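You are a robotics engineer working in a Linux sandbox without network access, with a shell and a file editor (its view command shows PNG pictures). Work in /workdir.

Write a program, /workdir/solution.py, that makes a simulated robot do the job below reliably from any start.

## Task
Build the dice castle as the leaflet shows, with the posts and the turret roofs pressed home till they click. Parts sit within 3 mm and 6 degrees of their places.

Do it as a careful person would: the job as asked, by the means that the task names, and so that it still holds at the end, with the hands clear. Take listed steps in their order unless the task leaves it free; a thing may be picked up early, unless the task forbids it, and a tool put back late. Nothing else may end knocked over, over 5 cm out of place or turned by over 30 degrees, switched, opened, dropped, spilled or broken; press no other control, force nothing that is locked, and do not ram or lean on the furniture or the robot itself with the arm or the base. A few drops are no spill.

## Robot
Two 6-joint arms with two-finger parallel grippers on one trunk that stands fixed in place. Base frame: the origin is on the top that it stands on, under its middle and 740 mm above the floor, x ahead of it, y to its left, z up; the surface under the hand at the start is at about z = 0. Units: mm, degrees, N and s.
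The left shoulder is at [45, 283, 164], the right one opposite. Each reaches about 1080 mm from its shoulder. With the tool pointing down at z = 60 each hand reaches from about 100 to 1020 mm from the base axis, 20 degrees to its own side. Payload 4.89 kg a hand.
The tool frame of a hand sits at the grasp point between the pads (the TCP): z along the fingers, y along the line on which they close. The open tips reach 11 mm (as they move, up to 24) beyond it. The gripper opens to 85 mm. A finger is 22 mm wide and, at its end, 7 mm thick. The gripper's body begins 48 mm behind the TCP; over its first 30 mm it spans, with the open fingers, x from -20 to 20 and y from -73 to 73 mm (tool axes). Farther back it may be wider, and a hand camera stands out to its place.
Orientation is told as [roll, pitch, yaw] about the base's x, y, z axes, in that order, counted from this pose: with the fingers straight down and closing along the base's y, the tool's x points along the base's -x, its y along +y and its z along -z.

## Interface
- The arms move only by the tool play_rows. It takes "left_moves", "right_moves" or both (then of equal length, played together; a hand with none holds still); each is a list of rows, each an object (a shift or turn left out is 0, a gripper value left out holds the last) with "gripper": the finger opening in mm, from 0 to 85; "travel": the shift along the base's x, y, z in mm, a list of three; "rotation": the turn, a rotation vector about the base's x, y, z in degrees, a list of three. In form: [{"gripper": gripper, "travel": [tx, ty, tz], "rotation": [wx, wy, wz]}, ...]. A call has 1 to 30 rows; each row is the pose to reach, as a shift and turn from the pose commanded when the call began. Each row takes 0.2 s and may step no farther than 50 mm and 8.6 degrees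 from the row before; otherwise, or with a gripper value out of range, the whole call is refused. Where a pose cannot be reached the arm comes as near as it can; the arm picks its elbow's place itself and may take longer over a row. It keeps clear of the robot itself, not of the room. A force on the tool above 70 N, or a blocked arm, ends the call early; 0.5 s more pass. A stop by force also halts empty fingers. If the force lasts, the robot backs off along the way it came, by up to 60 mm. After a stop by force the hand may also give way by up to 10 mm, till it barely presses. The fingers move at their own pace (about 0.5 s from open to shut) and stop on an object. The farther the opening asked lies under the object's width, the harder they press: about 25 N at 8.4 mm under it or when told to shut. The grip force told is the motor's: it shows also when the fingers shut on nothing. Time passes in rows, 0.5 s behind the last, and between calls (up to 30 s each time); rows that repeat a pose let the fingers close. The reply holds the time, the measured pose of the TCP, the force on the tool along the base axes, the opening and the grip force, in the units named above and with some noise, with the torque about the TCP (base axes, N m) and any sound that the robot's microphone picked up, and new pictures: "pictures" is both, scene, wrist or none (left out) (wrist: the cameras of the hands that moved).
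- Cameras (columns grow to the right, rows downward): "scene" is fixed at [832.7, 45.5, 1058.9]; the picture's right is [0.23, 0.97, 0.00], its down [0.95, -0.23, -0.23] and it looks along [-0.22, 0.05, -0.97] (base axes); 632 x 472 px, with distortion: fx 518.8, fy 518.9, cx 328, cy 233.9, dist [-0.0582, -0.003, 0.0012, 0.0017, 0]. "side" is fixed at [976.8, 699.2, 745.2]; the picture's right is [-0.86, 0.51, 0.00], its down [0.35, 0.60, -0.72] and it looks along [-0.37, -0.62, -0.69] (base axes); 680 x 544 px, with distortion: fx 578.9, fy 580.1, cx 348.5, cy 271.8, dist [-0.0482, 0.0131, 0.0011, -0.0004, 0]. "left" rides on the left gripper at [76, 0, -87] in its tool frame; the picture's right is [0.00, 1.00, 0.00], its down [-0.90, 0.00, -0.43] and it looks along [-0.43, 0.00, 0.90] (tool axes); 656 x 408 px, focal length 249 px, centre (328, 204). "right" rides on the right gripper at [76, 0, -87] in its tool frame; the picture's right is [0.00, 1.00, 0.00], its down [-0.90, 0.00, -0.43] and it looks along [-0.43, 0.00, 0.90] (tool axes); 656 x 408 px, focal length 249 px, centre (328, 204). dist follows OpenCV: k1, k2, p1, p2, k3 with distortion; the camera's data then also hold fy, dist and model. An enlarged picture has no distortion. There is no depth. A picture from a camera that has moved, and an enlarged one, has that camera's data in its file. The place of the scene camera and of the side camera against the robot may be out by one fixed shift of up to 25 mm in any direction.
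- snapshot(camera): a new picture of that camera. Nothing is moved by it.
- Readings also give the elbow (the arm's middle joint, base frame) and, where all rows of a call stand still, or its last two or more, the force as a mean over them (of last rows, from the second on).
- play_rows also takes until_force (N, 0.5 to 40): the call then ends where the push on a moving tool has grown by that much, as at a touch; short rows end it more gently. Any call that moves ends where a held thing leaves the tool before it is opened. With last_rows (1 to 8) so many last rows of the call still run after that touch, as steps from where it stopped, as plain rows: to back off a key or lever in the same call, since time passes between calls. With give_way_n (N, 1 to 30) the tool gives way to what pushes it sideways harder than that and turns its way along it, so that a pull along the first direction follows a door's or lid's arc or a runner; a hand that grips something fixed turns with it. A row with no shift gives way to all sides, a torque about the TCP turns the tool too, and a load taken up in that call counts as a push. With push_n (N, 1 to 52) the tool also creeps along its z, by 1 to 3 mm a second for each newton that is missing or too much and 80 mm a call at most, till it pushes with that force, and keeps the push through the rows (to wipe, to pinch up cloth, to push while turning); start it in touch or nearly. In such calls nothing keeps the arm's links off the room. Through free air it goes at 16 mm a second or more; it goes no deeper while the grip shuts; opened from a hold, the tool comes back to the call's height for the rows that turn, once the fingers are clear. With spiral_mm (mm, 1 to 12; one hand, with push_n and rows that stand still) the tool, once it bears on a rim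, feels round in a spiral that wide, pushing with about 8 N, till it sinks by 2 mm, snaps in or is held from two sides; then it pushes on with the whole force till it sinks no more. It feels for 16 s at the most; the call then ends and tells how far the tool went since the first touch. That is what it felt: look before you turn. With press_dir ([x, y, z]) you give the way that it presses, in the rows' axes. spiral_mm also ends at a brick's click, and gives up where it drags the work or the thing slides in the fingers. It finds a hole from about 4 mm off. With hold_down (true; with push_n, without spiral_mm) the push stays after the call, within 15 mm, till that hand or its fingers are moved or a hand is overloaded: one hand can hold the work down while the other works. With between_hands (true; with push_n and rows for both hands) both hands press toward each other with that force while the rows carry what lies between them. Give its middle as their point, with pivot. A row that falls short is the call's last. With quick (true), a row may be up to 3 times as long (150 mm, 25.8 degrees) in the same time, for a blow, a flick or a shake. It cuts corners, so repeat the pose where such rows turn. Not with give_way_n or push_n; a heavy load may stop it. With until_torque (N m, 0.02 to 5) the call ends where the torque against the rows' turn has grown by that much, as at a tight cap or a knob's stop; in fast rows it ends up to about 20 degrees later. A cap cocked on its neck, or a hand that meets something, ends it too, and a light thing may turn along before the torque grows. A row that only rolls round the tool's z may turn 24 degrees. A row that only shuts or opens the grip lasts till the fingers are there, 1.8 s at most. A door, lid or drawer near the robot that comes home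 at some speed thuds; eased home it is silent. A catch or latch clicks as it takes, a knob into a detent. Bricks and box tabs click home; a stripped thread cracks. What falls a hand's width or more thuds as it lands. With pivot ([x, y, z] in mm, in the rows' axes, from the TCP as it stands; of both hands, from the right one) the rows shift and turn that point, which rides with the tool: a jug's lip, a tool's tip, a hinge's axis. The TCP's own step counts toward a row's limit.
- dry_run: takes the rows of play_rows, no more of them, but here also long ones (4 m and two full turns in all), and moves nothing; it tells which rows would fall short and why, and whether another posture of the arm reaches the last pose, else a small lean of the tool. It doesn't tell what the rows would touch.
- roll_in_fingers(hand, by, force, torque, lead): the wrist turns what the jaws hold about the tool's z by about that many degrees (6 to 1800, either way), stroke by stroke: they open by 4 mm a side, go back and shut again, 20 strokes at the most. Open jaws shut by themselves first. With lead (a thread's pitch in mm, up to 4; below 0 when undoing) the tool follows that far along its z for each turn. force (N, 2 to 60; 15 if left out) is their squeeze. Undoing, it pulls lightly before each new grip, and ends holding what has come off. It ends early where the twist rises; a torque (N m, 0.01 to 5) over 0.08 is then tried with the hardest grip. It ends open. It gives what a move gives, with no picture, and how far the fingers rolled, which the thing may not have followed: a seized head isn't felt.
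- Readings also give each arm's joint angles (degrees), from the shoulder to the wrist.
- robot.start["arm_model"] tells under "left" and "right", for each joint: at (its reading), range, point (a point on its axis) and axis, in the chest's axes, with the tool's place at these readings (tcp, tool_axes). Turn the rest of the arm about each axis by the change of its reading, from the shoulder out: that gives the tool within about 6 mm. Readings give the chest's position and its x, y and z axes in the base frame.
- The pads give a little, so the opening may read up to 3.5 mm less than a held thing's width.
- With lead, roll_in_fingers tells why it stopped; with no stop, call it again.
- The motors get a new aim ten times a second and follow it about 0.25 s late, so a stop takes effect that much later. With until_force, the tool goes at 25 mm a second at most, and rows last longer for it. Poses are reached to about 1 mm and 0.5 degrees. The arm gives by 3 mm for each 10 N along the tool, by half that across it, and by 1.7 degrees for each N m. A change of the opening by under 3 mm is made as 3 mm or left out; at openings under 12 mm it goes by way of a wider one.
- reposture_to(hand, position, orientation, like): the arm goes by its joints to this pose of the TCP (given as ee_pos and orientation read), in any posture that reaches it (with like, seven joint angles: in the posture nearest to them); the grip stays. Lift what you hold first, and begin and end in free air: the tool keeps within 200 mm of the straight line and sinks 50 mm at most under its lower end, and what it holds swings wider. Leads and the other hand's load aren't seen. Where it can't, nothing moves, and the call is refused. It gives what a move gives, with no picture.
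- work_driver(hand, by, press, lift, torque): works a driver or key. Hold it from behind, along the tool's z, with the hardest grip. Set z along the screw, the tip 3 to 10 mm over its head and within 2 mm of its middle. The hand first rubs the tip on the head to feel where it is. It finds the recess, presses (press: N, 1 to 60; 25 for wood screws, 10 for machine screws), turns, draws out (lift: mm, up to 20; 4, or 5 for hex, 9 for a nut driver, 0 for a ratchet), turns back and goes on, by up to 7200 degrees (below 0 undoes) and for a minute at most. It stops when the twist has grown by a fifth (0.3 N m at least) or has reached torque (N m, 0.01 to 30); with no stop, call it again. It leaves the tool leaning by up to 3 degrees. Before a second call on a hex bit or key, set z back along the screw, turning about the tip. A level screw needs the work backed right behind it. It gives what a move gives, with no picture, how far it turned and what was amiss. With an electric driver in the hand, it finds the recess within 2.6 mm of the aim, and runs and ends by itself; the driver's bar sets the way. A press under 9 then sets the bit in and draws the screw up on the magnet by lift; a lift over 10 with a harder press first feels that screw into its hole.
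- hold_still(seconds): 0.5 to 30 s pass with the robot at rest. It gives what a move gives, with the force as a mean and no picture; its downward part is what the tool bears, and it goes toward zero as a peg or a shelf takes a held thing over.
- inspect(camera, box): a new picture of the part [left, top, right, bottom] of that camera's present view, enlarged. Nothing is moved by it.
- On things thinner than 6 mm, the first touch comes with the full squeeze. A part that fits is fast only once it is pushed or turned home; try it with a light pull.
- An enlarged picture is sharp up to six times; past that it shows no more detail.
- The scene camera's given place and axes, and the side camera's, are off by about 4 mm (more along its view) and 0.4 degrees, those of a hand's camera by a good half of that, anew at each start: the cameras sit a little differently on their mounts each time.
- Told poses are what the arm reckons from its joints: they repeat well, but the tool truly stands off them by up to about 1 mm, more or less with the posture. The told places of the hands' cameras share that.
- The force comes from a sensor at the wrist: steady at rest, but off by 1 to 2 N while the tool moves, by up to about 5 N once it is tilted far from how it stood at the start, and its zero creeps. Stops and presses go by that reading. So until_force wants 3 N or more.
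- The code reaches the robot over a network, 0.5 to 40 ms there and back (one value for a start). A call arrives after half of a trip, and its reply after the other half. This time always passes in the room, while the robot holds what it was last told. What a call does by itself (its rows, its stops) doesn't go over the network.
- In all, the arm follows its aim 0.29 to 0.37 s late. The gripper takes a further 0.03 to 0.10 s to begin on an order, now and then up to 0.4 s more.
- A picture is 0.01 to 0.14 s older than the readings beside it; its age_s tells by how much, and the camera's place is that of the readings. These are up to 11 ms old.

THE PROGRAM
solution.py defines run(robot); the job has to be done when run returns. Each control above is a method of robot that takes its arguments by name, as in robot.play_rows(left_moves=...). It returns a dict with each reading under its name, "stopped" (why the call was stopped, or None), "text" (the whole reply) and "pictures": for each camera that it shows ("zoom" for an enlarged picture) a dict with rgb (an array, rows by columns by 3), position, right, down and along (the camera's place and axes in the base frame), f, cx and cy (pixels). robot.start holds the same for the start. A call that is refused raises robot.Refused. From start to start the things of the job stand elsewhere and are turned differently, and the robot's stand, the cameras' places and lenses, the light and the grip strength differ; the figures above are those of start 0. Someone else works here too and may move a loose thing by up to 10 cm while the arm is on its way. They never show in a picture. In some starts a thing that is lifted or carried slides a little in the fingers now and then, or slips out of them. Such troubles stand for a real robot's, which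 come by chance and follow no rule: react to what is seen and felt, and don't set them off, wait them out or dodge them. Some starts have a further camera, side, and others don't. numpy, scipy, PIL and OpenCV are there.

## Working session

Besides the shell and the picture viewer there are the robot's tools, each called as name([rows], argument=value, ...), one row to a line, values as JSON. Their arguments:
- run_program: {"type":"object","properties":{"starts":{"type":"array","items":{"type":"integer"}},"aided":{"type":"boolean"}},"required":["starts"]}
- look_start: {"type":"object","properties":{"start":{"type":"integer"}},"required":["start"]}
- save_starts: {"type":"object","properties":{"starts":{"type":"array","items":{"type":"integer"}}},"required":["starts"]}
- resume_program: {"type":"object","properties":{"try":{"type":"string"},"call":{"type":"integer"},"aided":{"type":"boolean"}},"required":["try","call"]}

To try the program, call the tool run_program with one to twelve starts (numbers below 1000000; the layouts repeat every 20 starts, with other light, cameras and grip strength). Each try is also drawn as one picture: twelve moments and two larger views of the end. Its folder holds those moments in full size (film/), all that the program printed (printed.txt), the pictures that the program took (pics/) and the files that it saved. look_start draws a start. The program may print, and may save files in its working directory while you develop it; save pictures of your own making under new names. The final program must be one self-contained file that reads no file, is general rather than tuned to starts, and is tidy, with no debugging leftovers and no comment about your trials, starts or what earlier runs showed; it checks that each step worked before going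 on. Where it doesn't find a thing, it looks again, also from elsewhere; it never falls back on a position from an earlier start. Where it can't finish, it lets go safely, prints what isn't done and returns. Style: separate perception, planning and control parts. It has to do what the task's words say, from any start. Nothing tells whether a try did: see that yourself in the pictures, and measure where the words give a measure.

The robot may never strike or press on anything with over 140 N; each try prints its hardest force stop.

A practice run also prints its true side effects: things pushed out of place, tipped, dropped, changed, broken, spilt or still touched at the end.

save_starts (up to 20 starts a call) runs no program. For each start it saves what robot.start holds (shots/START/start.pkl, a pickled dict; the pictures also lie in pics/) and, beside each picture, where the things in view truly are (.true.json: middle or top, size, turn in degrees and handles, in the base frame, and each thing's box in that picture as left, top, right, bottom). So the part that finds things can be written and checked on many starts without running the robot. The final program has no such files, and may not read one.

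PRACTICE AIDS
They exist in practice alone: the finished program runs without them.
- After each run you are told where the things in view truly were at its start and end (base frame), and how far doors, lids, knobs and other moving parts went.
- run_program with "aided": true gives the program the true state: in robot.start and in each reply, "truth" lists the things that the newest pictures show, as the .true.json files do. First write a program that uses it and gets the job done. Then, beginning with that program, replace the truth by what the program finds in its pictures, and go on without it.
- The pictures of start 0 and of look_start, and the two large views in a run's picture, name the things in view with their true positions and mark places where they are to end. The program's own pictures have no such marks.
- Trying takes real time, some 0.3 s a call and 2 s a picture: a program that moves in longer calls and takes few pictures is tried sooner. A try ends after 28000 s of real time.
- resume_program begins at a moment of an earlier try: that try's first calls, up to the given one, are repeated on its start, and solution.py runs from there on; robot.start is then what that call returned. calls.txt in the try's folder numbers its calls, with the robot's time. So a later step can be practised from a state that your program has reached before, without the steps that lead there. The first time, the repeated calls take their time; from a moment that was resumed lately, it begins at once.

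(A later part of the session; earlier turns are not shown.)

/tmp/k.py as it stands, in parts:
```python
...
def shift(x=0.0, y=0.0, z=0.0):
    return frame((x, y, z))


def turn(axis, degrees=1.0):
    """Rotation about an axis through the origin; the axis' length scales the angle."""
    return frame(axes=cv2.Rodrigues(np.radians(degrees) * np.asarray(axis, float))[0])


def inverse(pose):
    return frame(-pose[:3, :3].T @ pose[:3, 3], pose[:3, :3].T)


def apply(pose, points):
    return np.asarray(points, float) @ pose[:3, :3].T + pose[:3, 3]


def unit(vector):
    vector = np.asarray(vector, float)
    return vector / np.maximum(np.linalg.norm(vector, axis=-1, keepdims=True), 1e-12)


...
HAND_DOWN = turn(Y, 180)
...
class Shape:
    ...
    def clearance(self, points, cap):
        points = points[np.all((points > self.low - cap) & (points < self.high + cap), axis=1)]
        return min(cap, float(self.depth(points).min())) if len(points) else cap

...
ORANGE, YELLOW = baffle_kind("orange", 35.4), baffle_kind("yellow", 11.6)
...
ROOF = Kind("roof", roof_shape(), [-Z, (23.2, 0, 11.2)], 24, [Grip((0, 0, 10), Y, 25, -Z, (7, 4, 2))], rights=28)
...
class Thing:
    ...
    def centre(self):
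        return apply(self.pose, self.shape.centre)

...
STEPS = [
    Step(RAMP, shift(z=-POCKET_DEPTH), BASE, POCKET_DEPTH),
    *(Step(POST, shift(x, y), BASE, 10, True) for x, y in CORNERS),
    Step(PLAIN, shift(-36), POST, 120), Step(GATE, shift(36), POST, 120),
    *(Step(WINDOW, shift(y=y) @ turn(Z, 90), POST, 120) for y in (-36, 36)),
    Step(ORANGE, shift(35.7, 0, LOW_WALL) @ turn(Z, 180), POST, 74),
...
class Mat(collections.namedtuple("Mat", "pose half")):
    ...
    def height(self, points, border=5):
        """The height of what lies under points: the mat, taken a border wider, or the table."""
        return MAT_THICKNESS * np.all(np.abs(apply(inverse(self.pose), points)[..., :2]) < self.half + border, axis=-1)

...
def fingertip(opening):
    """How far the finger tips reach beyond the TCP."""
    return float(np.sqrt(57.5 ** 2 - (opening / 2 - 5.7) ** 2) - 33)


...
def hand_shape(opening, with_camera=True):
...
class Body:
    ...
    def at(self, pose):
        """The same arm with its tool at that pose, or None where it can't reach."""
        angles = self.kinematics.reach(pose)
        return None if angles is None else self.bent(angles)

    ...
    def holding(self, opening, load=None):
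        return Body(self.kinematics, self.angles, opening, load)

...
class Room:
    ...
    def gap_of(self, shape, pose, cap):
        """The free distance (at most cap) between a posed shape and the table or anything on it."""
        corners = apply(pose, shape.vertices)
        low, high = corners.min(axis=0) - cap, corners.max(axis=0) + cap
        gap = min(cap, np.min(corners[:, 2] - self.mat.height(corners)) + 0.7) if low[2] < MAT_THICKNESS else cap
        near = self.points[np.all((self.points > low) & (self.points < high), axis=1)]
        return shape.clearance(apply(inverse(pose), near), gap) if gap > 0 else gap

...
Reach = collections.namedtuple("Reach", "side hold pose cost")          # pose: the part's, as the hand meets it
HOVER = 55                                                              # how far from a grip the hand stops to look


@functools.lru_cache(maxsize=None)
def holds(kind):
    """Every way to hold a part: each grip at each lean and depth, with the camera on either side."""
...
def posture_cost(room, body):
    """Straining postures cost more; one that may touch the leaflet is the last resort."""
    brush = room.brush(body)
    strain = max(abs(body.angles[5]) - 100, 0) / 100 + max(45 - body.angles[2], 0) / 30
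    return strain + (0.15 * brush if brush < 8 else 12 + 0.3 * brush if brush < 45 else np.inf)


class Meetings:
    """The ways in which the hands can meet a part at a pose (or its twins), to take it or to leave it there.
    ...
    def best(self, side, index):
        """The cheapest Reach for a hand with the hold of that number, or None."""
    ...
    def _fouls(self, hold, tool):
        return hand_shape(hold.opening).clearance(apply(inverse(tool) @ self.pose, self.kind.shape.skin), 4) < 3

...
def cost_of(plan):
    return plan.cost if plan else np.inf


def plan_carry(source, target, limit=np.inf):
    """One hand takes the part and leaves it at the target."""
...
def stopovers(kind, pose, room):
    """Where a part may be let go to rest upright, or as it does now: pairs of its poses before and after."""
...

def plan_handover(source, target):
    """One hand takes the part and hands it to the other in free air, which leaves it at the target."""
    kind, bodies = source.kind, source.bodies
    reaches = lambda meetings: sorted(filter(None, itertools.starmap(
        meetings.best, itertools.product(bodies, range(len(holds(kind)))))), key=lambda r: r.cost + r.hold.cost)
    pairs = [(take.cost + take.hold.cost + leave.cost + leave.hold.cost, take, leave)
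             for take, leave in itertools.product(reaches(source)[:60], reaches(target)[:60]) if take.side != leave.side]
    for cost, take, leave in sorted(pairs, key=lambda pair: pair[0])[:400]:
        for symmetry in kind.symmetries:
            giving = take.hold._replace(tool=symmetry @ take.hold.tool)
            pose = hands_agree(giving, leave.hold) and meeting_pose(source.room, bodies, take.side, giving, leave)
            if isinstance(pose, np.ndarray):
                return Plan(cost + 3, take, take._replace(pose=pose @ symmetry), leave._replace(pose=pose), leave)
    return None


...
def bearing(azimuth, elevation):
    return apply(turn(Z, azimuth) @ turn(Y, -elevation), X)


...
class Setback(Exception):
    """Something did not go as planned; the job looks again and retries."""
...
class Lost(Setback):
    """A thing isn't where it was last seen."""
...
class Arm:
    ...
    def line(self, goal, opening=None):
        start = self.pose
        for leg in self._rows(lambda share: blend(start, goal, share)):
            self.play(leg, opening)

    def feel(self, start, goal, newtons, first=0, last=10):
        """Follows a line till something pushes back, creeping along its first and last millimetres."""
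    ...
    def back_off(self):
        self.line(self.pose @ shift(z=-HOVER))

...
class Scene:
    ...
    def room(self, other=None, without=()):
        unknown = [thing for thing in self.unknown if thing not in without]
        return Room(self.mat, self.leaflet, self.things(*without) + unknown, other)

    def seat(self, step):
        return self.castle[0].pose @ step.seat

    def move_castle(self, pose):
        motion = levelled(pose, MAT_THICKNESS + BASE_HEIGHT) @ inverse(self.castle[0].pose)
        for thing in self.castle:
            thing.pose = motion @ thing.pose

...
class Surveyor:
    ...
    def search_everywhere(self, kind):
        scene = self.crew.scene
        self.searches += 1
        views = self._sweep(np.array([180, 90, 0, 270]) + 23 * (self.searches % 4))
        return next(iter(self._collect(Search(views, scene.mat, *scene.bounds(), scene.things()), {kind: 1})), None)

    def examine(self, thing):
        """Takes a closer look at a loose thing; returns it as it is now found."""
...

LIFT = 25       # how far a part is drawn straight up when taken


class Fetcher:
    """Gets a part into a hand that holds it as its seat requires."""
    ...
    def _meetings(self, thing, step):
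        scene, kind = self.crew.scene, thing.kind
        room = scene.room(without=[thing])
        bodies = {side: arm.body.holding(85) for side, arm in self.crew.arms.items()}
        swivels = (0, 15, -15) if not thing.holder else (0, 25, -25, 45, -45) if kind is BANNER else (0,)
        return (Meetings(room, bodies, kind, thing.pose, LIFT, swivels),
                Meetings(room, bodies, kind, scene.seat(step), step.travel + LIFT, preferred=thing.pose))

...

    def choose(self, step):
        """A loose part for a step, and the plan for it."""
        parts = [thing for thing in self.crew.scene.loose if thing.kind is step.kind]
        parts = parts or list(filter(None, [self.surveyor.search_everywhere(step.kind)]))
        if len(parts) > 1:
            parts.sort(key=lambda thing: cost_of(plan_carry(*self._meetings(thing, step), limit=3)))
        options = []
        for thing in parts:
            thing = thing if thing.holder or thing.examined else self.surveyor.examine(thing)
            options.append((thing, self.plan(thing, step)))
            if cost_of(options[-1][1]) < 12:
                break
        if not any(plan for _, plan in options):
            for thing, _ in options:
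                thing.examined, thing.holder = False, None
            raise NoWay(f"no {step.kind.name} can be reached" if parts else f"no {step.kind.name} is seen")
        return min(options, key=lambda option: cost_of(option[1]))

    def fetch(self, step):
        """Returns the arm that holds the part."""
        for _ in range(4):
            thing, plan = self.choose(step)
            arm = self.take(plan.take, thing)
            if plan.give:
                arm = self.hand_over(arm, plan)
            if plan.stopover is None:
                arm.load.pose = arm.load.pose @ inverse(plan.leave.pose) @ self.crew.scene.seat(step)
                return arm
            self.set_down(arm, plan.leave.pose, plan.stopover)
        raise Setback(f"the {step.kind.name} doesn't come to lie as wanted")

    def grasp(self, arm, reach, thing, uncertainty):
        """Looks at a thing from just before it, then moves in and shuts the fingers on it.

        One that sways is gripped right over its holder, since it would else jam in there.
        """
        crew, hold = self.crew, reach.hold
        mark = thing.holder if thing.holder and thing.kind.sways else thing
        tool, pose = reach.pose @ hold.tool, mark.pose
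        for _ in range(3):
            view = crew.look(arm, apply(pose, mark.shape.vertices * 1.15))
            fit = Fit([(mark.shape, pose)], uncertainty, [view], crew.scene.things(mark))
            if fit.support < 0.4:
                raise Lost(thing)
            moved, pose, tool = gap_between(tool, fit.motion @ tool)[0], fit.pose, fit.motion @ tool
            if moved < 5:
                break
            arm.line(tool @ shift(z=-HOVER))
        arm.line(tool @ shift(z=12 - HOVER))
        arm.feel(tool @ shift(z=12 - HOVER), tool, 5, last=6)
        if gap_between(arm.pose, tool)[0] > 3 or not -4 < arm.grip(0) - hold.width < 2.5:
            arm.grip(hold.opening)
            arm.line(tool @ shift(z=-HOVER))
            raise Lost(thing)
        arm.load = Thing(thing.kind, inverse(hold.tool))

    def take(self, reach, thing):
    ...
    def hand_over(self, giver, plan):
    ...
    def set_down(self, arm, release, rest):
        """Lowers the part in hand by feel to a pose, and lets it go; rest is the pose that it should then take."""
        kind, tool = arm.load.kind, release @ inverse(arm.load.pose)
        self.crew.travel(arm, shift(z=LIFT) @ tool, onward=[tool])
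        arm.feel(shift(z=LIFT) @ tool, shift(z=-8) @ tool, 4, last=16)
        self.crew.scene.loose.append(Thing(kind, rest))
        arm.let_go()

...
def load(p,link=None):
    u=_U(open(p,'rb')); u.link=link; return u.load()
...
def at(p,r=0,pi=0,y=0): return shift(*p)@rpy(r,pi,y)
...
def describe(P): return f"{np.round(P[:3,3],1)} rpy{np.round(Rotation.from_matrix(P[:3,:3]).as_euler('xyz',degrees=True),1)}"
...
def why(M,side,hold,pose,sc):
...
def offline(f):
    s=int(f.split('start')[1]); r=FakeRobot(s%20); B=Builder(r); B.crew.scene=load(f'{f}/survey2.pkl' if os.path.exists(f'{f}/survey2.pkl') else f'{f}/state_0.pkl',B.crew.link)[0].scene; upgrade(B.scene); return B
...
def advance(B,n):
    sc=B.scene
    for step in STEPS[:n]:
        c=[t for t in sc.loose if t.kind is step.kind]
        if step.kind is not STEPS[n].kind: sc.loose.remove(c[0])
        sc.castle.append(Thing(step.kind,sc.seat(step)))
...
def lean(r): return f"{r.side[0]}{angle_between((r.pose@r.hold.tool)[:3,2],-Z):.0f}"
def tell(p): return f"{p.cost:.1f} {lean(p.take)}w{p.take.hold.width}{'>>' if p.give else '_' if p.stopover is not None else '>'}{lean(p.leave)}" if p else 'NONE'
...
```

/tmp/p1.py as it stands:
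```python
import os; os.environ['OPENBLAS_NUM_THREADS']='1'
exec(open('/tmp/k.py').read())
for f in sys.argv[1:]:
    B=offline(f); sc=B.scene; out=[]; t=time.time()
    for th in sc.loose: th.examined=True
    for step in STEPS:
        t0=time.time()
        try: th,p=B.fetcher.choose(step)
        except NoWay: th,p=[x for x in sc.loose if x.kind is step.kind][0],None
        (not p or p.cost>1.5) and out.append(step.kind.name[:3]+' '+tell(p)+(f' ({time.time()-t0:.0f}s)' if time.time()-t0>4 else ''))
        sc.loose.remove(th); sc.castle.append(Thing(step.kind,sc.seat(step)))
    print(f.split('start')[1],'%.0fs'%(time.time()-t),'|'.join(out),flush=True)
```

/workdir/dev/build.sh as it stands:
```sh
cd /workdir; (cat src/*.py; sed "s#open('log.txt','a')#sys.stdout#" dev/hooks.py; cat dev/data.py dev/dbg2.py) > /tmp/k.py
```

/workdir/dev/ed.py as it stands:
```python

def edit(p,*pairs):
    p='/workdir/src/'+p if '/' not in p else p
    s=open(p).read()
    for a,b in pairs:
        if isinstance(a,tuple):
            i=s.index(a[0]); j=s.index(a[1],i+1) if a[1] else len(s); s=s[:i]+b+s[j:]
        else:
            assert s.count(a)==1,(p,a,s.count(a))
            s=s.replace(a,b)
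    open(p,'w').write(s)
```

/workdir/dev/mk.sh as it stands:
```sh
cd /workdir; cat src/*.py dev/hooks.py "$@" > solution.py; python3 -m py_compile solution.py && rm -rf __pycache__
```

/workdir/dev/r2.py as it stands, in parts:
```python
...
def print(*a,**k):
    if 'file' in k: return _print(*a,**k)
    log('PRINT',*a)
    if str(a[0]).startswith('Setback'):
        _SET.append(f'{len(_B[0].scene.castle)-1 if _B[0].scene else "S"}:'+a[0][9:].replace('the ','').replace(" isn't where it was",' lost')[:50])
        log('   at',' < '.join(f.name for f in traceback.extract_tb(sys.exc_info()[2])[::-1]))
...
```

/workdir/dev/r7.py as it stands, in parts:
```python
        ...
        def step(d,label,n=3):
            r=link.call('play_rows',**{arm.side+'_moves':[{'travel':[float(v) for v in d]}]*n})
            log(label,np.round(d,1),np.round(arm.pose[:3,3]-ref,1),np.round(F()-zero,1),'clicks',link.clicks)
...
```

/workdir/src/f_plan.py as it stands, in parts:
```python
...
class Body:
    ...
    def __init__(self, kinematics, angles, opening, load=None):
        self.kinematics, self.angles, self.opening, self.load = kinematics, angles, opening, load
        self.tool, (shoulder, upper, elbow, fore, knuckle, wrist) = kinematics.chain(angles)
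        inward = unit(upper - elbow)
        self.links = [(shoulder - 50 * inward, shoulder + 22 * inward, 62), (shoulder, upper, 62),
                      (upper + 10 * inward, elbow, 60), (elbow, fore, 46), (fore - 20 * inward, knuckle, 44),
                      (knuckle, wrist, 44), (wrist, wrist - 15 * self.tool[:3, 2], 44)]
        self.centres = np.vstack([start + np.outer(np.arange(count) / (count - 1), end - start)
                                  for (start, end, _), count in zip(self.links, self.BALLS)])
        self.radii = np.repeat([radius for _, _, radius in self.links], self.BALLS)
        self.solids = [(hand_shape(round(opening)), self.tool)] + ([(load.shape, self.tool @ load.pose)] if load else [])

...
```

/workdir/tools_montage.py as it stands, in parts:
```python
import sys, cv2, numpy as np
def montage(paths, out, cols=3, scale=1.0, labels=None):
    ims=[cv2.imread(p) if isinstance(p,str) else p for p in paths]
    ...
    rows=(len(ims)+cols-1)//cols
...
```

resume_program(try="020_start0", call=30, aided=true)

```text
start 0: the program ran to its end; ended at 83 s after 23 calls; force stops 0; side effects: none; picture: runs/021_start0/film.png
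truly, at the start (base frame, mm): dice ramp middle [434.0, -144.0, 23.0], turned 9.0 degrees; battlement ring middle [401.0, -250.0, 16.0], turned 13.0 degrees; gate wall middle [501.0, 175.0, 56.0], turned 90.0 degrees; plain wall middle [501.0, 275.0, 56.0], turned 90.0 degrees; window wall middle [530.0, 359.0, 62.0], turned -180.0 degrees; window wall middle [530.0, 419.0, 62.0], turned -180.0 degrees; orange baffle middle [652.0, 442.0, 24.0], turned 105.0 degrees; yellow baffle middle [631.0, 285.0, 58.0], turned 90.0 degrees; banner middle [730.0, 185.0, 44.0], turned 90.0 degrees; banner middle [730.0, 285.0, 44.0], turned 90.0 degrees; corner post middle [500.0, -95.0, 71.0], turned 90.0 degrees; corner post middle [500.0, -160.0, 71.0], turned 90.0 degrees; corner post middle [500.0, -225.0, 71.0], turned 90.0 degrees; corner post middle [500.0, -290.0, 71.0], turned 90.0 degrees; turret roof middle [500.0, 29.0, 14.0], turned 161.0 degrees; turret roof middle [735.0, -108.0, 14.0], turned 115.0 degrees
truly, at the end (base frame, mm): dice ramp middle [434.0, -144.0, 23.0], turned 9.0 degrees; battlement ring middle [401.0, -250.0, 16.0], turned 13.0 degrees; gate wall middle [501.0, 175.0, 56.0], turned 90.0 degrees; plain wall middle [501.0, 275.0, 56.0], turned 90.0 degrees; window wall middle [530.0, 359.0, 62.0], turned -180.0 degrees; window wall middle [530.0, 419.0, 62.0], turned -180.0 degrees; orange baffle middle [652.0, 442.0, 24.0], turned 105.0 degrees; yellow baffle middle [631.0, 285.0, 58.0], turned 90.0 degrees; banner middle [730.0, 185.0, 44.0], turned 90.0 degrees; banner middle [730.0, 285.0, 44.0], turned 90.0 degrees; corner post middle [500.0, -95.0, 71.0], turned 90.0 degrees; corner post middle [500.0, -160.0, 71.0], turned 90.0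 degrees; corner post middle [500.0, -225.0, 71.0], turned 90.0 degrees; corner post middle [500.0, -290.0, 71.0], turned 90.0 degrees; turret roof middle [500.0, 29.0, 14.0], turned 161.0 degrees; turret roof middle [735.0, -108.0, 14.0], turned 115.0 degrees
10 z 193.55704697986576 px [ 0.48 -0.02]
15 z 183.48993288590603 px [ 0.5  -0.01]
20 z 173.4228187919463 px [ 0.5  -0.01]
25 z 163.35570469798657 px [ 0.49 -0.01]
30 z 153.28859060402684 px [0.74 0.55]
35 z 143.2214765100671 px [1.64 1.27]
40 z 133.15436241610738 px [2.03 1.99]
45 z 123.08724832214764 px [2.54 2.75]
50 z 113.02013422818791 px [3.12 3.32]
after [3.13 3.35] [192  38] [317 155]
```

```bash
cd /workdir; sed -i 's/(shoulder, upper, 62),/(shoulder, upper, 46),/' src/f_plan.py; sh dev/build.sh; ls -d runs/008* runs/009* runs/012_start8 | xargs -n 1 -P 2 python3 /tmp/p1.py 2>&1 | tail -30
```

```text
0 40s ram 3.7 r7w50_r0|ora 24.5 l17w54>>r0|roo 4.7 l24w25_l62 (9s)|roo 5.8 r5w25_r4 (14s)|roo 4.9 r40w25_r47 (9s)
11 44s ram 11.8 r13w50_r12|ora 4.6 l3w54>>r0|rin 4.2 r1w9>>l30 (15s)|roo 4.6 r38w25>r75 (9s)|roo 4.1 r41w25>r75 (4s)|roo 4.7 r38w25_r47 (7s)
13 35s ora 4.7 l17w54>>r0|roo 7.6 r20w25_r19 (10s)|roo 3.9 r40w25>r75 (6s)|roo 5.5 r25w25_r62 (14s)
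5 33s roo 4.0 r41w25>r75 (4s)|roo 5.8 r25w25_r62 (16s)
16 18s roo 4.8 l25w25_l62 (8s)|roo 3.9 r41w25>r75 (5s)|roo 4.8 r41w25_r47
19 40s roo 5.7 r25w25_r62 (14s)|roo 6.0 r11w25_r77 (14s)|roo 4.7 r40w25_r47 (8s)
2 41s ora NONE|roo 5.5 r40w25_r47 (15s)|roo 3.6 r40w25>r75 (8s)|roo 4.8 l39w25_l47 (8s)|ban 3.0 r29w5>r30
31 26s ora 4.6 l4w54>>r0|roo 4.6 r41w25>r75 (10s)|roo 4.1 r41w25>r75 (4s)|roo 4.6 r40w25_r47 (7s)
6 26s roo 4.4 r41w25>r75 (6s)|roo 6.3 l6w25_l4 (12s)|roo NONE (5s)
4 65s ora 12.6 l15w54_l15 (10s)|rin 4.2 r0w9>>l30 (11s)|roo 6.4 r4w25_r4 (10s)|roo 4.8 l38w25>l60 (15s)|roo 5.2 r40w25_r47 (14s)
7 33s ora 4.8 l17w54>>r0|roo 4.1 r40w25>r75 (5s)|roo 4.9 r25w25_r62 (8s)|roo 5.8 r26w25_r62 (15s)
8 19s roo 4.8 r40w25_r47 (7s)
9 46s ora 4.6 l4w54>>r0|roo 5.7 r25w25_r62 (14s)|roo 6.6 r4w25_r4 (18s)|roo 4.9 r39w25_r47 (7s)
```

```bash
cd /workdir; cat > /tmp/p2.py <<'E'
exec(open('/tmp/k.py').read())
for f,kind,c,n in (('runs/009_start2',ORANGE,600,9),('runs/009_start6',ROOF,436,15)):
    B=offline(f); sc=B.scene; th=[t for t in sc.loose if t.kind is kind and abs(t.centre[0]-c)<3][0]
    advance(B,n); sc.loose=[t for t in sc.loose if t.kind is not kind or t is th]
    S,T=B.fetcher._meetings(th,STEPS[n]); print(f,'lowest',apply(th.pose,th.shape.vertices)[:,2].min())
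    ok=[(sd,i) for sd in S.bodies for i in range(len(holds(kind))) if S.best(sd,i)]
    print([(sd[0],i,lean(S.best(sd,i)),round(S.best(sd,i).cost,1)) for sd,i in ok][:12])
    so=list(itertools.islice(stopovers(kind,th.pose,S.room),64)); print(len(so))
    c=collections.Counter()
    for rel,rest in so:
        M=Meetings(S.room,S.bodies,kind,rel,LIFT)
        for sd,i in ok:
            for P in M.poses: c[(round(rest[2,2],1),why(M,sd,holds(kind)[i],P,sc)[:5] if (P@holds(kind)[i].tool)[2,2]<.1 else 'up')]+=1
    print(c)
E
python3 /tmp/p2.py | cut -c1-620
```

```text
runs/009_start2 lowest 5.15989872834076
[]
24
Counter()
runs/009_start6 lowest -0.7830906765350196
[('l', 5, 'l51', np.float64(1.1)), ('l', 7, 'l36', np.float64(0.7)), ('l', 8, 'l36', np.float64(0.6)), ('l', 10, 'l36', np.float64(0.7)), ('l', 11, 'l36', np.float64(0.6)), ('l', 13, 'l21', np.float64(0.2)), ('l', 14, 'l21', np.float64(0.1)), ('l', 16, 'l21', np.float64(0.2)), ('l', 17, 'l21', np.float64(0.1)), ('l', 19, 'l6', np.float64(0.2)), ('l', 20, 'l6', np.float64(0.0)), ('l', 22, 'l6', np.float64(0.2))]
64
Counter({(np.float64(1.0), 'up'): 3328, (np.float64(-0.4), 'up'): 1664, (np.float64(-0.4), 'ok b0'): 1240, (np.float64(1.0), 'table'): 768, (np.float64(-0.4), 'reach'): 604, (np.float64(-0.4), 'table'): 576, (np.float64(1.0), 'reach'): 190, (np.float64(-0.4), '0roof'): 154, (np.float64(1.0), 'ok b0'): 74, (np.float64(-0.4), 'ok b1'): 54, (np.float64(-0.4), 'ok b2'): 42, (np.float64(-0.4), '0leaf'): 40, (np.float64(1.0), '0tabl'): 38, (np.float64(-0.4), 'ok b3'): 28, (np.float64(-0.4), 'ok b4'): 24, (np.float64(1.0), '0ring'): 20, (np.float64(-0.4), '0ring'): 16, (np.float64(-0.4), '0post'): 14, (np.float64(1.0), 
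```

```bash
cd /workdir; cat > /tmp/p2.py <<'E'
exec(open('/tmp/k.py').read())
for f,kind,c,n in (('runs/009_start6',ROOF,532,15),('runs/009_start2',ORANGE,600,9)):
    B=offline(f); sc=B.scene; th=[t for t in sc.loose if t.kind is kind and abs(t.centre[0]-c)<3][0]
    advance(B,n); sc.loose=[t for t in sc.loose if t.kind is not kind or t is th]
    S,T=B.fetcher._meetings(th,STEPS[n]); print(f,'lowest',apply(th.pose,th.shape.vertices)[:,2].min())
    ok=[(sd,i) for sd in S.bodies for i in range(len(holds(kind))) if S.best(sd,i)]
    print(len(ok),[(sd[0],i,lean(S.best(sd,i)),round(S.best(sd,i).cost,1)) for sd,i in ok][:4])
    c=collections.Counter()
    for i,h in enumerate(holds(kind)):
        for P,sw in zip(S.poses,S.swivels):
            if (P@h.tool)[2,2]<-.6:
                w=why(S,'left' if kind is ORANGE else 'right',h,P,sc)
                if w[:2]=='ok': w+=f' sw{sw} fouls{S._fouls(h,P@h.tool)}'
                c[w]+=1
    print(dict(c))
E
python3 /tmp/p2.py | cut -c1-620
```

```text
runs/009_start6 lowest 5.9623847853719205
0 []
{'table': 66, '0table/self-17': 2, '0stand-3': 50, '0table/self-33': 2, '0stand-2': 68, '0stand-4': 20, '0stand-1': 12, '0stand-0': 24, '0stand0': 8}
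runs/009_start2 lowest 5.15989872834076
0 []
{'0table/self-4': 2, '0table/self-9': 2, '0table/self-8': 2, '0stand-4': 12, '0stand-5': 2, '0stand-3': 2, '0stand-6': 2, '0table/self-0': 5, '0table/self-18': 1, 'table': 66, '0yellow baffle-3': 1, '0yellow baffle-10': 8, 'ok b10 sw-15 foulsTrue': 2, 'reach': 3, '0yellow baffle-4': 4}
```

```bash
cd /workdir; python3 - <<'E'
exec(open('/workdir/dev/ed.py').read())
edit('g_choose.py',('def plan_handover(source, target):','''def plan_push(room, bodies, thing):
    """How shut fingers can slide a hemmed-in thing to where it lies freer: (side, the tool's start, travel) or None."""
    skin, ways = apply(thing.pose, thing.shape.skin), []
    for azimuth, distance in itertools.product(range(0, 360, 15), (25, 50)):
        travel = distance * bearing(azimuth, 0)
        gap = min(room.gap_of(thing.shape, shift(*share * travel + 3 * Z) @ thing.pose, 2) for share in (0.3, 0.6, 1))
        if gap > 0.5 and room.mat.height(thing.centre + travel, -10) >= room.mat.height(thing.centre):
            ways.append((min(room.tree.query(skin + travel)[0].min(), 45) - 0.1 * distance, azimuth, travel))
    tip = max(skin[:, 2].min(), room.mat.height(skin, 25).max()) + 1.5
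    options = []
    for (freedom, azimuth, travel), roll in itertools.product(ways, range(0, 360, 90)):
        middle = shift(*thing.centre[:2], tip + fingertip(0)) @ turn(Z, azimuth + roll) @ HAND_DOWN
        tools = (shift(*-back * unit(travel)) @ middle for back in range(120, -1, -2))
        touch = next((tool for tool in tools if hand_shape(0).clearance(apply(inverse(tool), skin), 5) < 1), middle)
        start = shift(*-6 * unit(travel)) @ touch
        for side, body in bodies.items():
            path = [body.holding(0).at(shift(*share * travel) @ start) for share in np.linspace(0, 1.2, 5)]
            if all(path) and min(room.gap(body, 3) for body in path) > 1.4:
                cost = max(posture_cost(room, body) for body in path) - freedom / 5
                options.append((cost, side, start, travel + 7 * unit(travel)))
    return min(options, key=lambda option: option[0])[1:] if options else None


def plan_handover(source, target):'''))
edit('k_fetch.py',(('    def choose(','    def grasp('),'''    def choose(self, step):
        """A loose part for a step, and the plan for it, if any. One that has dropped by the castle comes first."""
        scene = self.crew.scene
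        parts = [thing for thing in scene.loose if thing.kind is step.kind]
        parts = parts or list(filter(None, [self.surveyor.search_everywhere(step.kind)]))
        if not parts:
            raise Setback(f"no {step.kind.name} is seen")
        if len(parts) > 1:
            parts.sort(key=lambda thing: (not scene.is_by_castle(thing),
                                          cost_of(plan_carry(*self._meetings(thing, step), limit=3))))
        options = []
        for thing in parts:
            thing = thing if thing.holder or thing.examined else self.surveyor.examine(thing)
            options.append((thing, self.plan(thing, step)))
            if cost_of(options[-1][1]) < 15:
                break
        return min(options, key=lambda option: cost_of(option[1]))

    def fetch(self, step):
        """Returns the arm that holds the part."""
        for _ in range(5):
            thing, plan = self.choose(step)
            if plan is None:
                self.make_room(thing)
                continue
            arm = self.take(plan.take, thing)
            if plan.give:
                arm = self.hand_over(arm, plan)
            if plan.stopover is None:
                arm.load.pose = arm.load.pose @ inverse(plan.leave.pose) @ self.crew.scene.seat(step)
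                return arm
            self.set_down(arm, plan.leave.pose, plan.stopover)
        raise Setback(f"the {step.kind.name} doesn't come to lie as wanted")

    def make_room(self, wanted):
        """Slides a part that can't be gripped into free room, or else a loose thing that lies next to it."""
        crew = self.crew
        distance = lambda thing: np.linalg.norm(thing.centre - wanted.centre)
        for thing in sorted((thing for thing in crew.scene.loose if not thing.holder and distance(thing) < 110),
                            key=distance):
            thing = thing if thing.examined else self.surveyor.examine(thing)
            bodies = {side: arm.body for side, arm in crew.arms.items()}
            if plan := plan_push(crew.scene.room(without=[thing]), bodies, thing):
                return self.push(thing, *plan)
        raise Lost(wanted)

    def push(self, thing, side, start, travel):
        arm, above = self.crew.arms[side], shift(z=HOVER) @ start
        self.crew.travel(arm, above, 0, [start, shift(*travel) @ start])
        thing.examined = False
        if not arm.feel(above, start, 4, last=8)["stopped"]:
            arm.feel(start, shift(*travel) @ start, 8, last=0)
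            thing.pose = shift(*(arm.pose - start)[:3, 3] - 7 * unit(travel)) @ thing.pose
            arm.line(shift(*-5 * unit(travel)) @ arm.pose)
        arm.back_off()

'''))
edit('i_job.py',('    def move_castle(self, pose):','''    def is_by_castle(self, thing):
        base = self.castle[0]
        return base.shape.clearance(apply(inverse(base.pose) @ thing.pose, thing.shape.skin), 10) < 10

    def move_castle(self, pose):'''))
E
sh dev/build.sh; cat > /tmp/p2.py <<'E'
exec(open('/tmp/k.py').read())
for f,kind,c,n in (('runs/009_start6',ROOF,532,15),('runs/009_start2',ORANGE,600,9)):
    B=offline(f); sc=B.scene; th=[t for t in sc.loose if t.kind is kind and abs(t.centre[0]-c)<3][0]
    advance(B,n); sc.loose=[t for t in sc.loose if t.kind is not kind or t is th]; t0=time.time()
    p=plan_push(sc.room(without=[th]),{s:a.body for s,a in B.crew.arms.items()},th)
    print(th.centre,p and (p[0],describe(p[1]),p[2]),time.time()-t0)
    if p:
        th.pose=shift(*p[2]-7*unit(p[2]))@th.pose; print(tell(B.fetcher.plan(th,STEPS[n])))
E
python3 /tmp/p2.py | cut -c1-620
```

```text
[ 531.73529365 -231.32901892   14.79623659] ('left', '[ 510.5 -252.5   31.9] rpy[180.   0. 135.]', array([40.30508653, 40.30508653,  0.        ])) 2.5962600708007812
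4.5 r38w25_r47
[599.73337886 361.57545644  26.75252828] ('left', '[553.1 314.9  31.7] rpy[180.   0. 135.]', array([22.627417, 22.627417,  0.      ])) 1.4615037441253662
NONE
```

```bash
cd /workdir; python3 - <<'E'
exec(open('/workdir/dev/ed.py').read())
edit('g_choose.py',(('def plan_push(','def plan_handover('),'''Push = collections.namedtuple("Push", "cost side start slide")      # start: the tool's pose, RUN_UP short of the thing
RUN_UP = 7


def plan_push(room, bodies, thing):
    """How shut fingers can slide a hemmed-in thing to where it can be gripped, or at least lies freer; or None."""
    skin, options = apply(thing.pose, thing.shape.skin), []
    for azimuth, distance in itertools.product(range(0, 360, 15), (20, 35, 55)):
        slide = distance * bearing(azimuth, 0)
        gap = min(room.gap_of(thing.shape, shift(*share * slide + 3 * Z) @ thing.pose, 2) for share in (0.3, 0.6, 1))
        stays_on = room.mat.height(thing.centre + slide, -10) >= room.mat.height(thing.centre)
        if gap > 0.5 and stays_on and (push := push_along(room, bodies, thing, slide)):
            there = Meetings(room, bodies, thing.kind, shift(*slide) @ thing.pose, LIFT)
            freedom = min(room.tree.query(skin + slide)[0].min(), 45)
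            cost = push.cost + min(cost_of(plan_carry(there, there)), 60) + 0.02 * distance - 0.2 * freedom
            options.append(push._replace(cost=cost))
    return min(options, key=cost_of, default=None)


def push_along(room, bodies, thing, slide):
    """The easiest Push, aimed at a thing's middle, that slides it so far; or None."""
    skin, way, options = apply(thing.pose, thing.shape.skin), unit(slide), []
    height = max(skin[:, 2].min(), room.mat.height(skin, 25).max()) + 1.5 + fingertip(0)
    for roll in range(0, 360, 90):
        middle = shift(*thing.centre[:2], height) @ turn(Z, np.degrees(np.arctan2(way[1], way[0])) + roll) @ HAND_DOWN
        tools = (shift(*-back * way) @ middle for back in range(120, -1, -2))
        touch = next((tool for tool in tools if hand_shape(0).clearance(apply(inverse(tool), skin), 5) < 1), middle)
        tools = [shift(*offset) @ touch for offset in np.linspace(-RUN_UP * way, slide, 5)]
        for side, body in bodies.items():
            path = [body.holding(0).at(tool) for tool in tools]
            if all(path) and min(room.gap(stop, 3) for stop in path) > 1.4:
                options.append(Push(max(posture_cost(room, stop) for stop in path), side, tools[0], slide))
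    return min(options, key=cost_of, default=None)


'''),('''HOVER = 55                                                              # how far from a grip the hand stops to look
''','''HOVER = 55      # how far from a grip the hand stops to look
LIFT = 25       # how far a part is drawn straight up when taken
'''))
edit('k_fetch.py',('''LIFT = 25       # how far a part is drawn straight up when taken


''',''),('return self.push(thing, *plan)','return self.push(thing, plan)'),
(('    def push(','    def grasp('),'''    def push(self, thing, plan):
        arm, way = self.crew.arms[plan.side], unit(plan.slide)
        above, end = shift(z=HOVER) @ plan.start, shift(*plan.slide + RUN_UP * way) @ plan.start
        self.crew.travel(arm, above, 0, [plan.start, end])
        thing.examined = False
        if not arm.feel(above, plan.start, 4, last=8)["stopped"]:
            arm.feel(plan.start, end, 8, last=0)
            thing.pose = shift(*(arm.pose - plan.start)[:3, 3] - RUN_UP * way) @ thing.pose
            arm.line(shift(*-RUN_UP * way) @ arm.pose)
        arm.back_off()

'''))
E
sh dev/build.sh; cat > /tmp/p2.py <<'E'
exec(open('/tmp/k.py').read())
for f,kind,c,n in (('runs/009_start6',ROOF,532,15),('runs/009_start2',ORANGE,600,9)):
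    B=offline(f); sc=B.scene; th=[t for t in sc.loose if t.kind is kind and abs(t.centre[0]-c)<3][0]
    advance(B,n); sc.loose=[t for t in sc.loose if t.kind is not kind or t is th]; t0=time.time()
    for i in range(2):
        p=plan_push(sc.room(without=[th]),{s:a.body for s,a in B.crew.arms.items()},th)
        print(th.centre,p and (p.cost,p[1],describe(p[2]),p[3]),time.time()-t0)
        th.pose=shift(*p.slide)@th.pose; q=B.fetcher.plan(th,STEPS[n]); print(tell(q))
        if q: break
E
python3 /tmp/p2.py | cut -c1-620
```

```text
[ 531.73529365 -231.32901892   14.79623659] (np.float64(-7.6042316133187695), 'left', '[ 509.8 -253.2   31.9] rpy[180.   0. 135.]', array([38.89087297, 38.89087297,  0.        ])) 7.358991861343384
4.5 r38w25_r47
[599.73337886 361.57545644  26.75252828] (np.float64(32.62336002785881), 'left', '[569.2 308.7  31.7] rpy[180.   0. 150.]', array([17.5       , 30.31088913,  0.        ])) 3.3170502185821533
21.0 l16w54_l15
```

```bash
cd /workdir; sh dev/mk.sh dev/trace.py dev/r2.py
```

```text
(no output)
```

run_program(starts=[22,26,23,27], aided=true)

```text
start 22: the program ran to its end; ended at 1562 s after 806 calls; force stops 0; side effects: none; picture: runs/022_start22/film.png
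truly, at the start (base frame, mm): dice ramp middle [662.0, -237.0, 26.0], turned -80.0 degrees; battlement ring middle [587.0, -93.0, 19.0], turned -93.0 degrees; gate wall middle [501.0, 175.0, 56.0], turned 90.0 degrees; plain wall middle [501.0, 275.0, 56.0], turned 90.0 degrees; window wall middle [529.0, 359.0, 62.0], turned 180.0 degrees; window wall middle [530.0, 419.0, 62.0], turned -180.0 degrees; orange baffle middle [599.0, 362.0, 27.0], turned -86.0 degrees; yellow baffle middle [631.0, 285.0, 58.0], turned 90.0 degrees; banner middle [730.0, 185.0, 44.0], turned 90.0 degrees; banner middle [730.0, 285.0, 44.0], turned 90.0 degrees; corner post middle [500.0, -95.0, 71.0], turned 90.0 degrees; corner post middle [500.0, -160.0, 71.0], turned 90.0 degrees; corner post middle [500.0, -225.0, 71.0], turned 90.0 degrees; corner post middle [500.0, -290.0, 71.0], turned 90.0 degrees; turret roof middle [740.0, -58.0, 14.0], turned -95.0 degrees; turret roof middle [715.0, -168.0, 14.0], turned -146.0 degrees
truly, at the end (base frame, mm): dice ramp middle [583.0, 35.0, 29.0], turned 90.0 degrees; battlement ring middle [583.0, 35.0, 145.0], turned -90.0 degrees; gate wall middle [619.0, 35.0, 70.0], turned 90.0 degrees; plain wall middle [547.0, 35.0, 70.0], turned 90.0 degrees; window wall middle [583.0, -1.0, 76.0], turned -180.0 degrees; window wall middle [583.0, 71.0, 76.0], turned 180.0 degrees; orange baffle middle [602.0, 35.0, 98.0], turned 90.0 degrees; yellow baffle middle [563.0, 35.0, 109.0], turned 90.0 degrees; banner middle [715.0, -12.0, 58.0], turned 90.0 degrees; banner middle [714.0, 82.0, 58.0], turned 90.0 degrees; corner post middle [619.0, -1.0, 75.0], turned 91.0 degrees; corner post middle [547.0, -1.0, 75.0], turned 90.0 degrees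; corner post middle [619.0, 71.0, 75.0], turned 89.0 degrees; corner post middle [547.0, 71.0, 75.0], turned 94.0 degrees; turret roof middle [619.0, -1.0, 167.0], turned -63.0 degrees; turret roof middle [619.0, 71.0, 167.0], turned 177.0 degrees
BUILT clicks 8 ['0:ramp lost']

start 26: the program ran to its end; ended at 1175 s after 535 calls; force stops 0; side effects: none; picture: runs/022_start26/film.png
truly, at the start (base frame, mm): dice ramp middle [622.0, -251.0, 26.0], turned 157.0 degrees; battlement ring middle [681.0, -110.0, 19.0], turned -177.0 degrees; gate wall middle [501.0, 175.0, 56.0], turned 90.0 degrees; plain wall middle [501.0, 275.0, 56.0], turned 90.0 degrees; window wall middle [530.0, 359.0, 62.0], turned -180.0 degrees; window wall middle [530.0, 419.0, 62.0], turned -180.0 degrees; orange baffle middle [634.0, 175.0, 46.0], turned 90.0 degrees; yellow baffle middle [631.0, 285.0, 58.0], turned 90.0 degrees; banner middle [730.0, 185.0, 44.0], turned 90.0 degrees; banner middle [730.0, 285.0, 44.0], turned 90.0 degrees; corner post middle [500.0, -95.0, 71.0], turned 90.0 degrees; corner post middle [500.0, -160.0, 71.0], turned 90.0 degrees; corner post middle [500.0, -225.0, 71.0], turned 90.0 degrees; corner post middle [500.0, -290.0, 71.0], turned 90.0 degrees; turret roof middle [437.0, -195.0, 8.0], turned 11.0 degrees; turret roof middle [533.0, -231.0, 14.0], turned -108.0 degrees
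truly, at the end (base frame, mm): dice ramp middle [583.0, 35.0, 29.0], turned 90.0 degrees; battlement ring middle [584.0, 36.0, 145.0], turned 180.0 degrees; gate wall middle [619.0, 36.0, 70.0], turned 89.0 degrees; plain wall middle [547.0, 36.0, 70.0], turned 90.0 degrees; window wall middle [583.0, -1.0, 76.0], turned 179.0 degrees; window wall middle [583.0, 72.0, 76.0], turned 180.0 degrees; orange baffle middle [603.0, 35.0, 98.0], turned 89.0 degrees; yellow baffle middle [564.0, 35.0, 109.0], turned 90.0 degrees; banner middle [715.0, -12.0, 58.0], turned 90.0 degrees; banner middle [716.0, 82.0, 58.0], turned 90.0 degrees; corner post middle [619.0, 0.0, 75.0], turned 91.0 degrees; corner post middle [548.0, 72.0, 75.0], turned 90.0 degrees; corner post middle [619.0, 71.0, 75.0], turned 90.0 degrees; corner post middle [547.0, 0.0, 75.0], turned 90.0 degrees; turret roof middle [620.0, -1.0, 167.0], turned -47.0 degrees; turret roof middle [620.0, 71.0, 167.0], turned -168.0 degrees
BUILT clicks 8 []

start 23: the program ran to its end; ended at 1214 s after 552 calls; force stops 0; side effects: none; picture: runs/022_start23/film.png
truly, at the start (base frame, mm): dice ramp middle [467.0, -16.0, 20.0], turned 10.0 degrees; battlement ring middle [733.0, -18.0, 19.0], turned -143.0 degrees; gate wall middle [551.0, 275.0, 56.0], turned 90.0 degrees; plain wall middle [551.0, 375.0, 56.0], turned 90.0 degrees; window wall middle [580.0, 459.0, 62.0], turned -180.0 degrees; window wall middle [580.0, 519.0, 62.0], turned -180.0 degrees; orange baffle middle [690.0, 544.0, 24.0], turned 70.0 degrees; yellow baffle middle [681.0, 385.0, 58.0], turned 90.0 degrees; banner middle [780.0, 285.0, 44.0], turned 90.0 degrees; banner middle [780.0, 385.0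, 44.0], turned 90.0 degrees; corner post middle [550.0, 5.0, 71.0], turned 90.0 degrees; corner post middle [550.0, -60.0, 71.0], turned 90.0 degrees; corner post middle [550.0, -125.0, 71.0], turned 90.0 degrees; corner post middle [550.0, -190.0, 71.0], turned 90.0 degrees; turret roof middle [444.0, -152.0, 8.0], turned 109.0 degrees; turret roof middle [584.0, -24.0, 14.0], turned -172.0 degrees
truly, at the end (base frame, mm): dice ramp middle [633.0, 135.0, 29.0], turned 90.0 degrees; battlement ring middle [633.0, 135.0, 145.0], turned 180.0 degrees; gate wall middle [669.0, 135.0, 70.0], turned 90.0 degrees; plain wall middle [597.0, 135.0, 70.0], turned 90.0 degrees; window wall middle [633.0, 171.0, 76.0], turned 180.0 degrees; window wall middle [633.0, 99.0, 76.0], turned 180.0 degrees; orange baffle middle [652.0, 135.0, 98.0], turned 90.0 degrees; yellow baffle middle [613.0, 135.0, 109.0], turned 90.0 degrees; banner middle [765.0, 88.0, 58.0], turned 90.0 degrees; banner middle [765.0, 183.0, 58.0], turned 90.0 degrees; corner post middle [597.0, 99.0, 75.0], turned 90.0 degrees; corner post middle [597.0, 171.0, 75.0], turned 90.0 degrees; corner post middle [669.0, 171.0, 75.0], turned 90.0 degrees; corner post middle [669.0, 99.0, 75.0], turned 90.0 degrees; turret roof middle [597.0, 171.0, 167.0], turned 135.0 degrees; turret roof middle [669.0, 99.0, 167.0], turned -146.0 degrees
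BUILT clicks 8 ['3:post lost']

start 27: the program ran to its end; ended at 1400 s after 676 calls; force stops 0; side effects: none; picture: runs/022_start27/film.png
truly, at the start (base frame, mm): dice ramp middle [615.0, -215.0, 26.0], turned 90.0 degrees; battlement ring middle [592.0, -81.0, 19.0], turned -152.0 degrees; gate wall middle [501.0, 225.0, 56.0], turned 90.0 degrees; plain wall middle [501.0, 325.0, 56.0], turned 90.0 degrees; window wall middle [530.0, 409.0, 62.0], turned -180.0 degrees; window wall middle [530.0, 469.0, 62.0], turned -180.0 degrees; orange baffle middle [701.0, 409.0, 24.0], turned -25.0 degrees; yellow baffle middle [631.0, 335.0, 58.0], turned 90.0 degrees; banner middle [730.0, 235.0, 44.0], turned 90.0 degrees; banner middle [730.0, 335.0, 44.0], turned 90.0 degrees; corner post middle [500.0, -45.0, 71.0], turned 90.0 degrees; corner post middle [500.0, -110.0, 71.0], turned 90.0 degrees; corner post middle [500.0, -175.0, 71.0], turned 90.0 degrees; corner post middle [500.0, -240.0, 71.0], turned 90.0 degrees; turret roof middle [683.0, -196.0, 14.0], turned 2.0 degrees; turret roof middle [738.0, -180.0, 14.0], turned 69.0 degrees
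truly, at the end (base frame, mm): dice ramp middle [583.0, 85.0, 29.0], turned 90.0 degrees; battlement ring middle [583.0, 84.0, 145.0], turned -180.0 degrees; gate wall middle [619.0, 85.0, 70.0], turned 90.0 degrees; plain wall middle [547.0, 84.0, 70.0], turned 90.0 degrees; window wall middle [583.0, 120.0, 76.0], turned -180.0 degrees; window wall middle [584.0, 48.0, 76.0], turned 180.0 degrees; orange baffle middle [602.0, 85.0, 98.0], turned 90.0 degrees; yellow baffle middle [564.0, 84.0, 109.0], turned 90.0 degrees; banner middle [716.0, 38.0, 58.0], turned 89.0 degrees; banner middle [715.0, 132.0, 58.0], turned 90.0 degrees; corner post middle [547.0, 120.0, 75.0], turned 90.0 degrees; corner post middle [619.0, 49.0, 75.0], turned 90.0 degrees; corner post middle [619.0, 121.0, 75.0], turned 90.0 degrees; corner post middle [547.0, 48.0, 75.0], turned 91.0 degrees; turret roof middle [619.0, 48.0, 167.0], turned -127.0 degrees; turret roof middle [547.0, 120.0, 167.0], turned 151.0 degrees
BUILT clicks 8 ['14:robot refused a call: row 1 steps farther than a r']
```

```bash
cd /workdir; for s in 22 23 27; do echo == $s; grep -B6 -A7 "PRINT Setback" runs/022_start$s/log.txt | grep -v ' own ' | sed -E "s/ sd\[.*//" | cut -c1-230; done; grep -c "pop" runs/022*/log.txt
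```

```text
== 22
[  133] STATE 0 call 30 t 65.5
[  133] STEP 0 ramp
[  153]   search ['ramp'] 3 views -> [('[ 661.7 -237.     6.7] rpy[   0.    -0.1 -170.4]', 'truth-model [ 0.3  0.  -0.7] tilt 0 turn None')]
[  153]   plan ramp [ 661.7 -237.     6.7] rpy[   0.    -0.1 -170.4] truth-model [ 0.3  0.  -0.7] tilt 0 turn None 0.8 r0w50>r0
[  158]    fit1 grasp ramp v1 sup0.12 d[-0.8  0.3 -0.   0.1 -0.  -0.5]
[  158] PRINT Setback: the ramp isn't where it was
[  158]    at grasp < take < fetch < mount < _mount < persist
[  158] STATE 0a1 call 39 t 121.5
[  171]   search ['ramp'] 3 views -> [('[ 606.6 -298.9    6.2] rpy[  -0.    -0.  -161.3]', 'truth-model [ 0.4 -0.1 -0.2] tilt 0 turn None')]
[  171]    saved search 2
[  188]   search ['ramp'] 3 views -> [('[ 606.2 -299.4    6.5] rpy[   0.3   -0.5 -161.7]', 'truth-model [ 0.7  0.3 -0.5] tilt 0 turn None')]
[  188]    saved search 3
[  188]   plan ramp [ 606.2 -299.4    6.5] rpy[   0.3   -0.5 -161.7] truth-model [ 0.7  0.3 -0.5] tilt 0 turn None 0.8 r1w50>r0
== 23
[  270] STATE 3 call 106 t 235.1
[  270] STEP 3 post
[  270]   plan post [ 549.9 -189.6   16. ] rpy[-0.  -0.   0.5] truth-model [ 0.1 -0.4  0. ] tilt 0 turn None 0.0 l0w16>l0
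[  274]    fit22 grasp post v1 sup0.82 d[-0.   0.1  0.1  0.1 -0.  -0.3]
[  276]   #111 t248.9 l {'until_force': 5} pos[550.3, -189.4, 128.3] F[-0.2, -0.4, 0.1] w30.4  
[  281]   #115 t255.1 l {} pos[550.2, -189.4, 234.4] F[-0.1, 0.3, -0.3] w0.0 stopped in row 4 (left hand): the held thing left the tool 
[  282] PRINT Setback: the post isn't where it was
[  282]    at check_load < play < follow < travel < insert < mount < _mount < persist
[  282] STATE 3a1 call 115 t 255.1
[  294]   search ['post'] 3 views -> [('[ 549.5 -189.    16. ] rpy[0.  0.  0.3]', 'truth-model [ 0.5 -1.   0. ] tilt 0 turn None')]
[  294]    saved search 23
[  294]   plan post [ 549.5 -189.    16. ] rpy[0.  0.  0.3] truth-model [ 0.5 -1.   0. ] tilt 0 turn None 0.0 l0w16>l0
[  300]    fit24 grasp post v1 sup0.89 d[ 1.1 -0.8 -0.2  0.1 -0.1 -0.8]
[  301]   #127 t288.1 l {'until_force': 5} pos[550.8, -190.3, 128.4] F[-0.4, 0.3, 0.0] w30.0  
== 27
[  910]    fit153 <lambda> roof v2 sup0.93 d[-0.  -0.1  0.1 -0.3 -0.   1. ]
[  910]    truth-model [-0.2 -0.5  0.4] tilt 0 turn None clicks 6
[  910] STATE 14 call 505 t 999.7
[  910] STEP 14 roof
[  914]   #506 t1004.7 r {} pos[497.9, 134.5, 222.6] F[-1.8, -5.2, 2.7] w38.9 right hand out of reach, approached as far as the arm can: row 5 (row 5: the arm would meet the other arm; short by 10.0 mm and 4.0 degrees) 
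[  914] REFUSED play_rows the robot refused a call: row 1 steps farther than a row can; nothing moved
[  914] PRINT Setback: the robot refused a call: row 1 steps farther than a row can; nothing moved
[  914]    at call < _call < play < follow < park < travel < aim < look_round < _views_round < search_near < examine < choose < fetch < mount < _mount < persist
[  914] STATE 14a1 call 507 t 1004.7
[  927]   search ['roof'] 3 views -> [('[ 669.9 -203.2   21.4] rpy[-163.9   64.  -135.8]', 'truth-model [-0.4  0.5 -0.4] tilt 115 turn None')]
[  927]    saved search 154
[  940]   plan roof [ 669.9 -203.2   21.4] rpy[-163.9   64.  -135.8] truth-model [-0.4  0.5 -0.4] tilt 115 turn None 5.8 r25w25_r62
[  947]    fit155 grasp roof v1 sup0.92 d[ 1.1 -0.1  0.8 -0.1 -0.6  0.7]
[  949]   #519 t1049.1 r {'until_force': 5} pos[686.3, -194.7, 36.2] F[0.2, 1.1, 0.2] w38.9  
runs/022_start22/log.txt:24
runs/022_start23/log.txt:6
runs/022_start26/log.txt:2
runs/022_start27/log.txt:9
```

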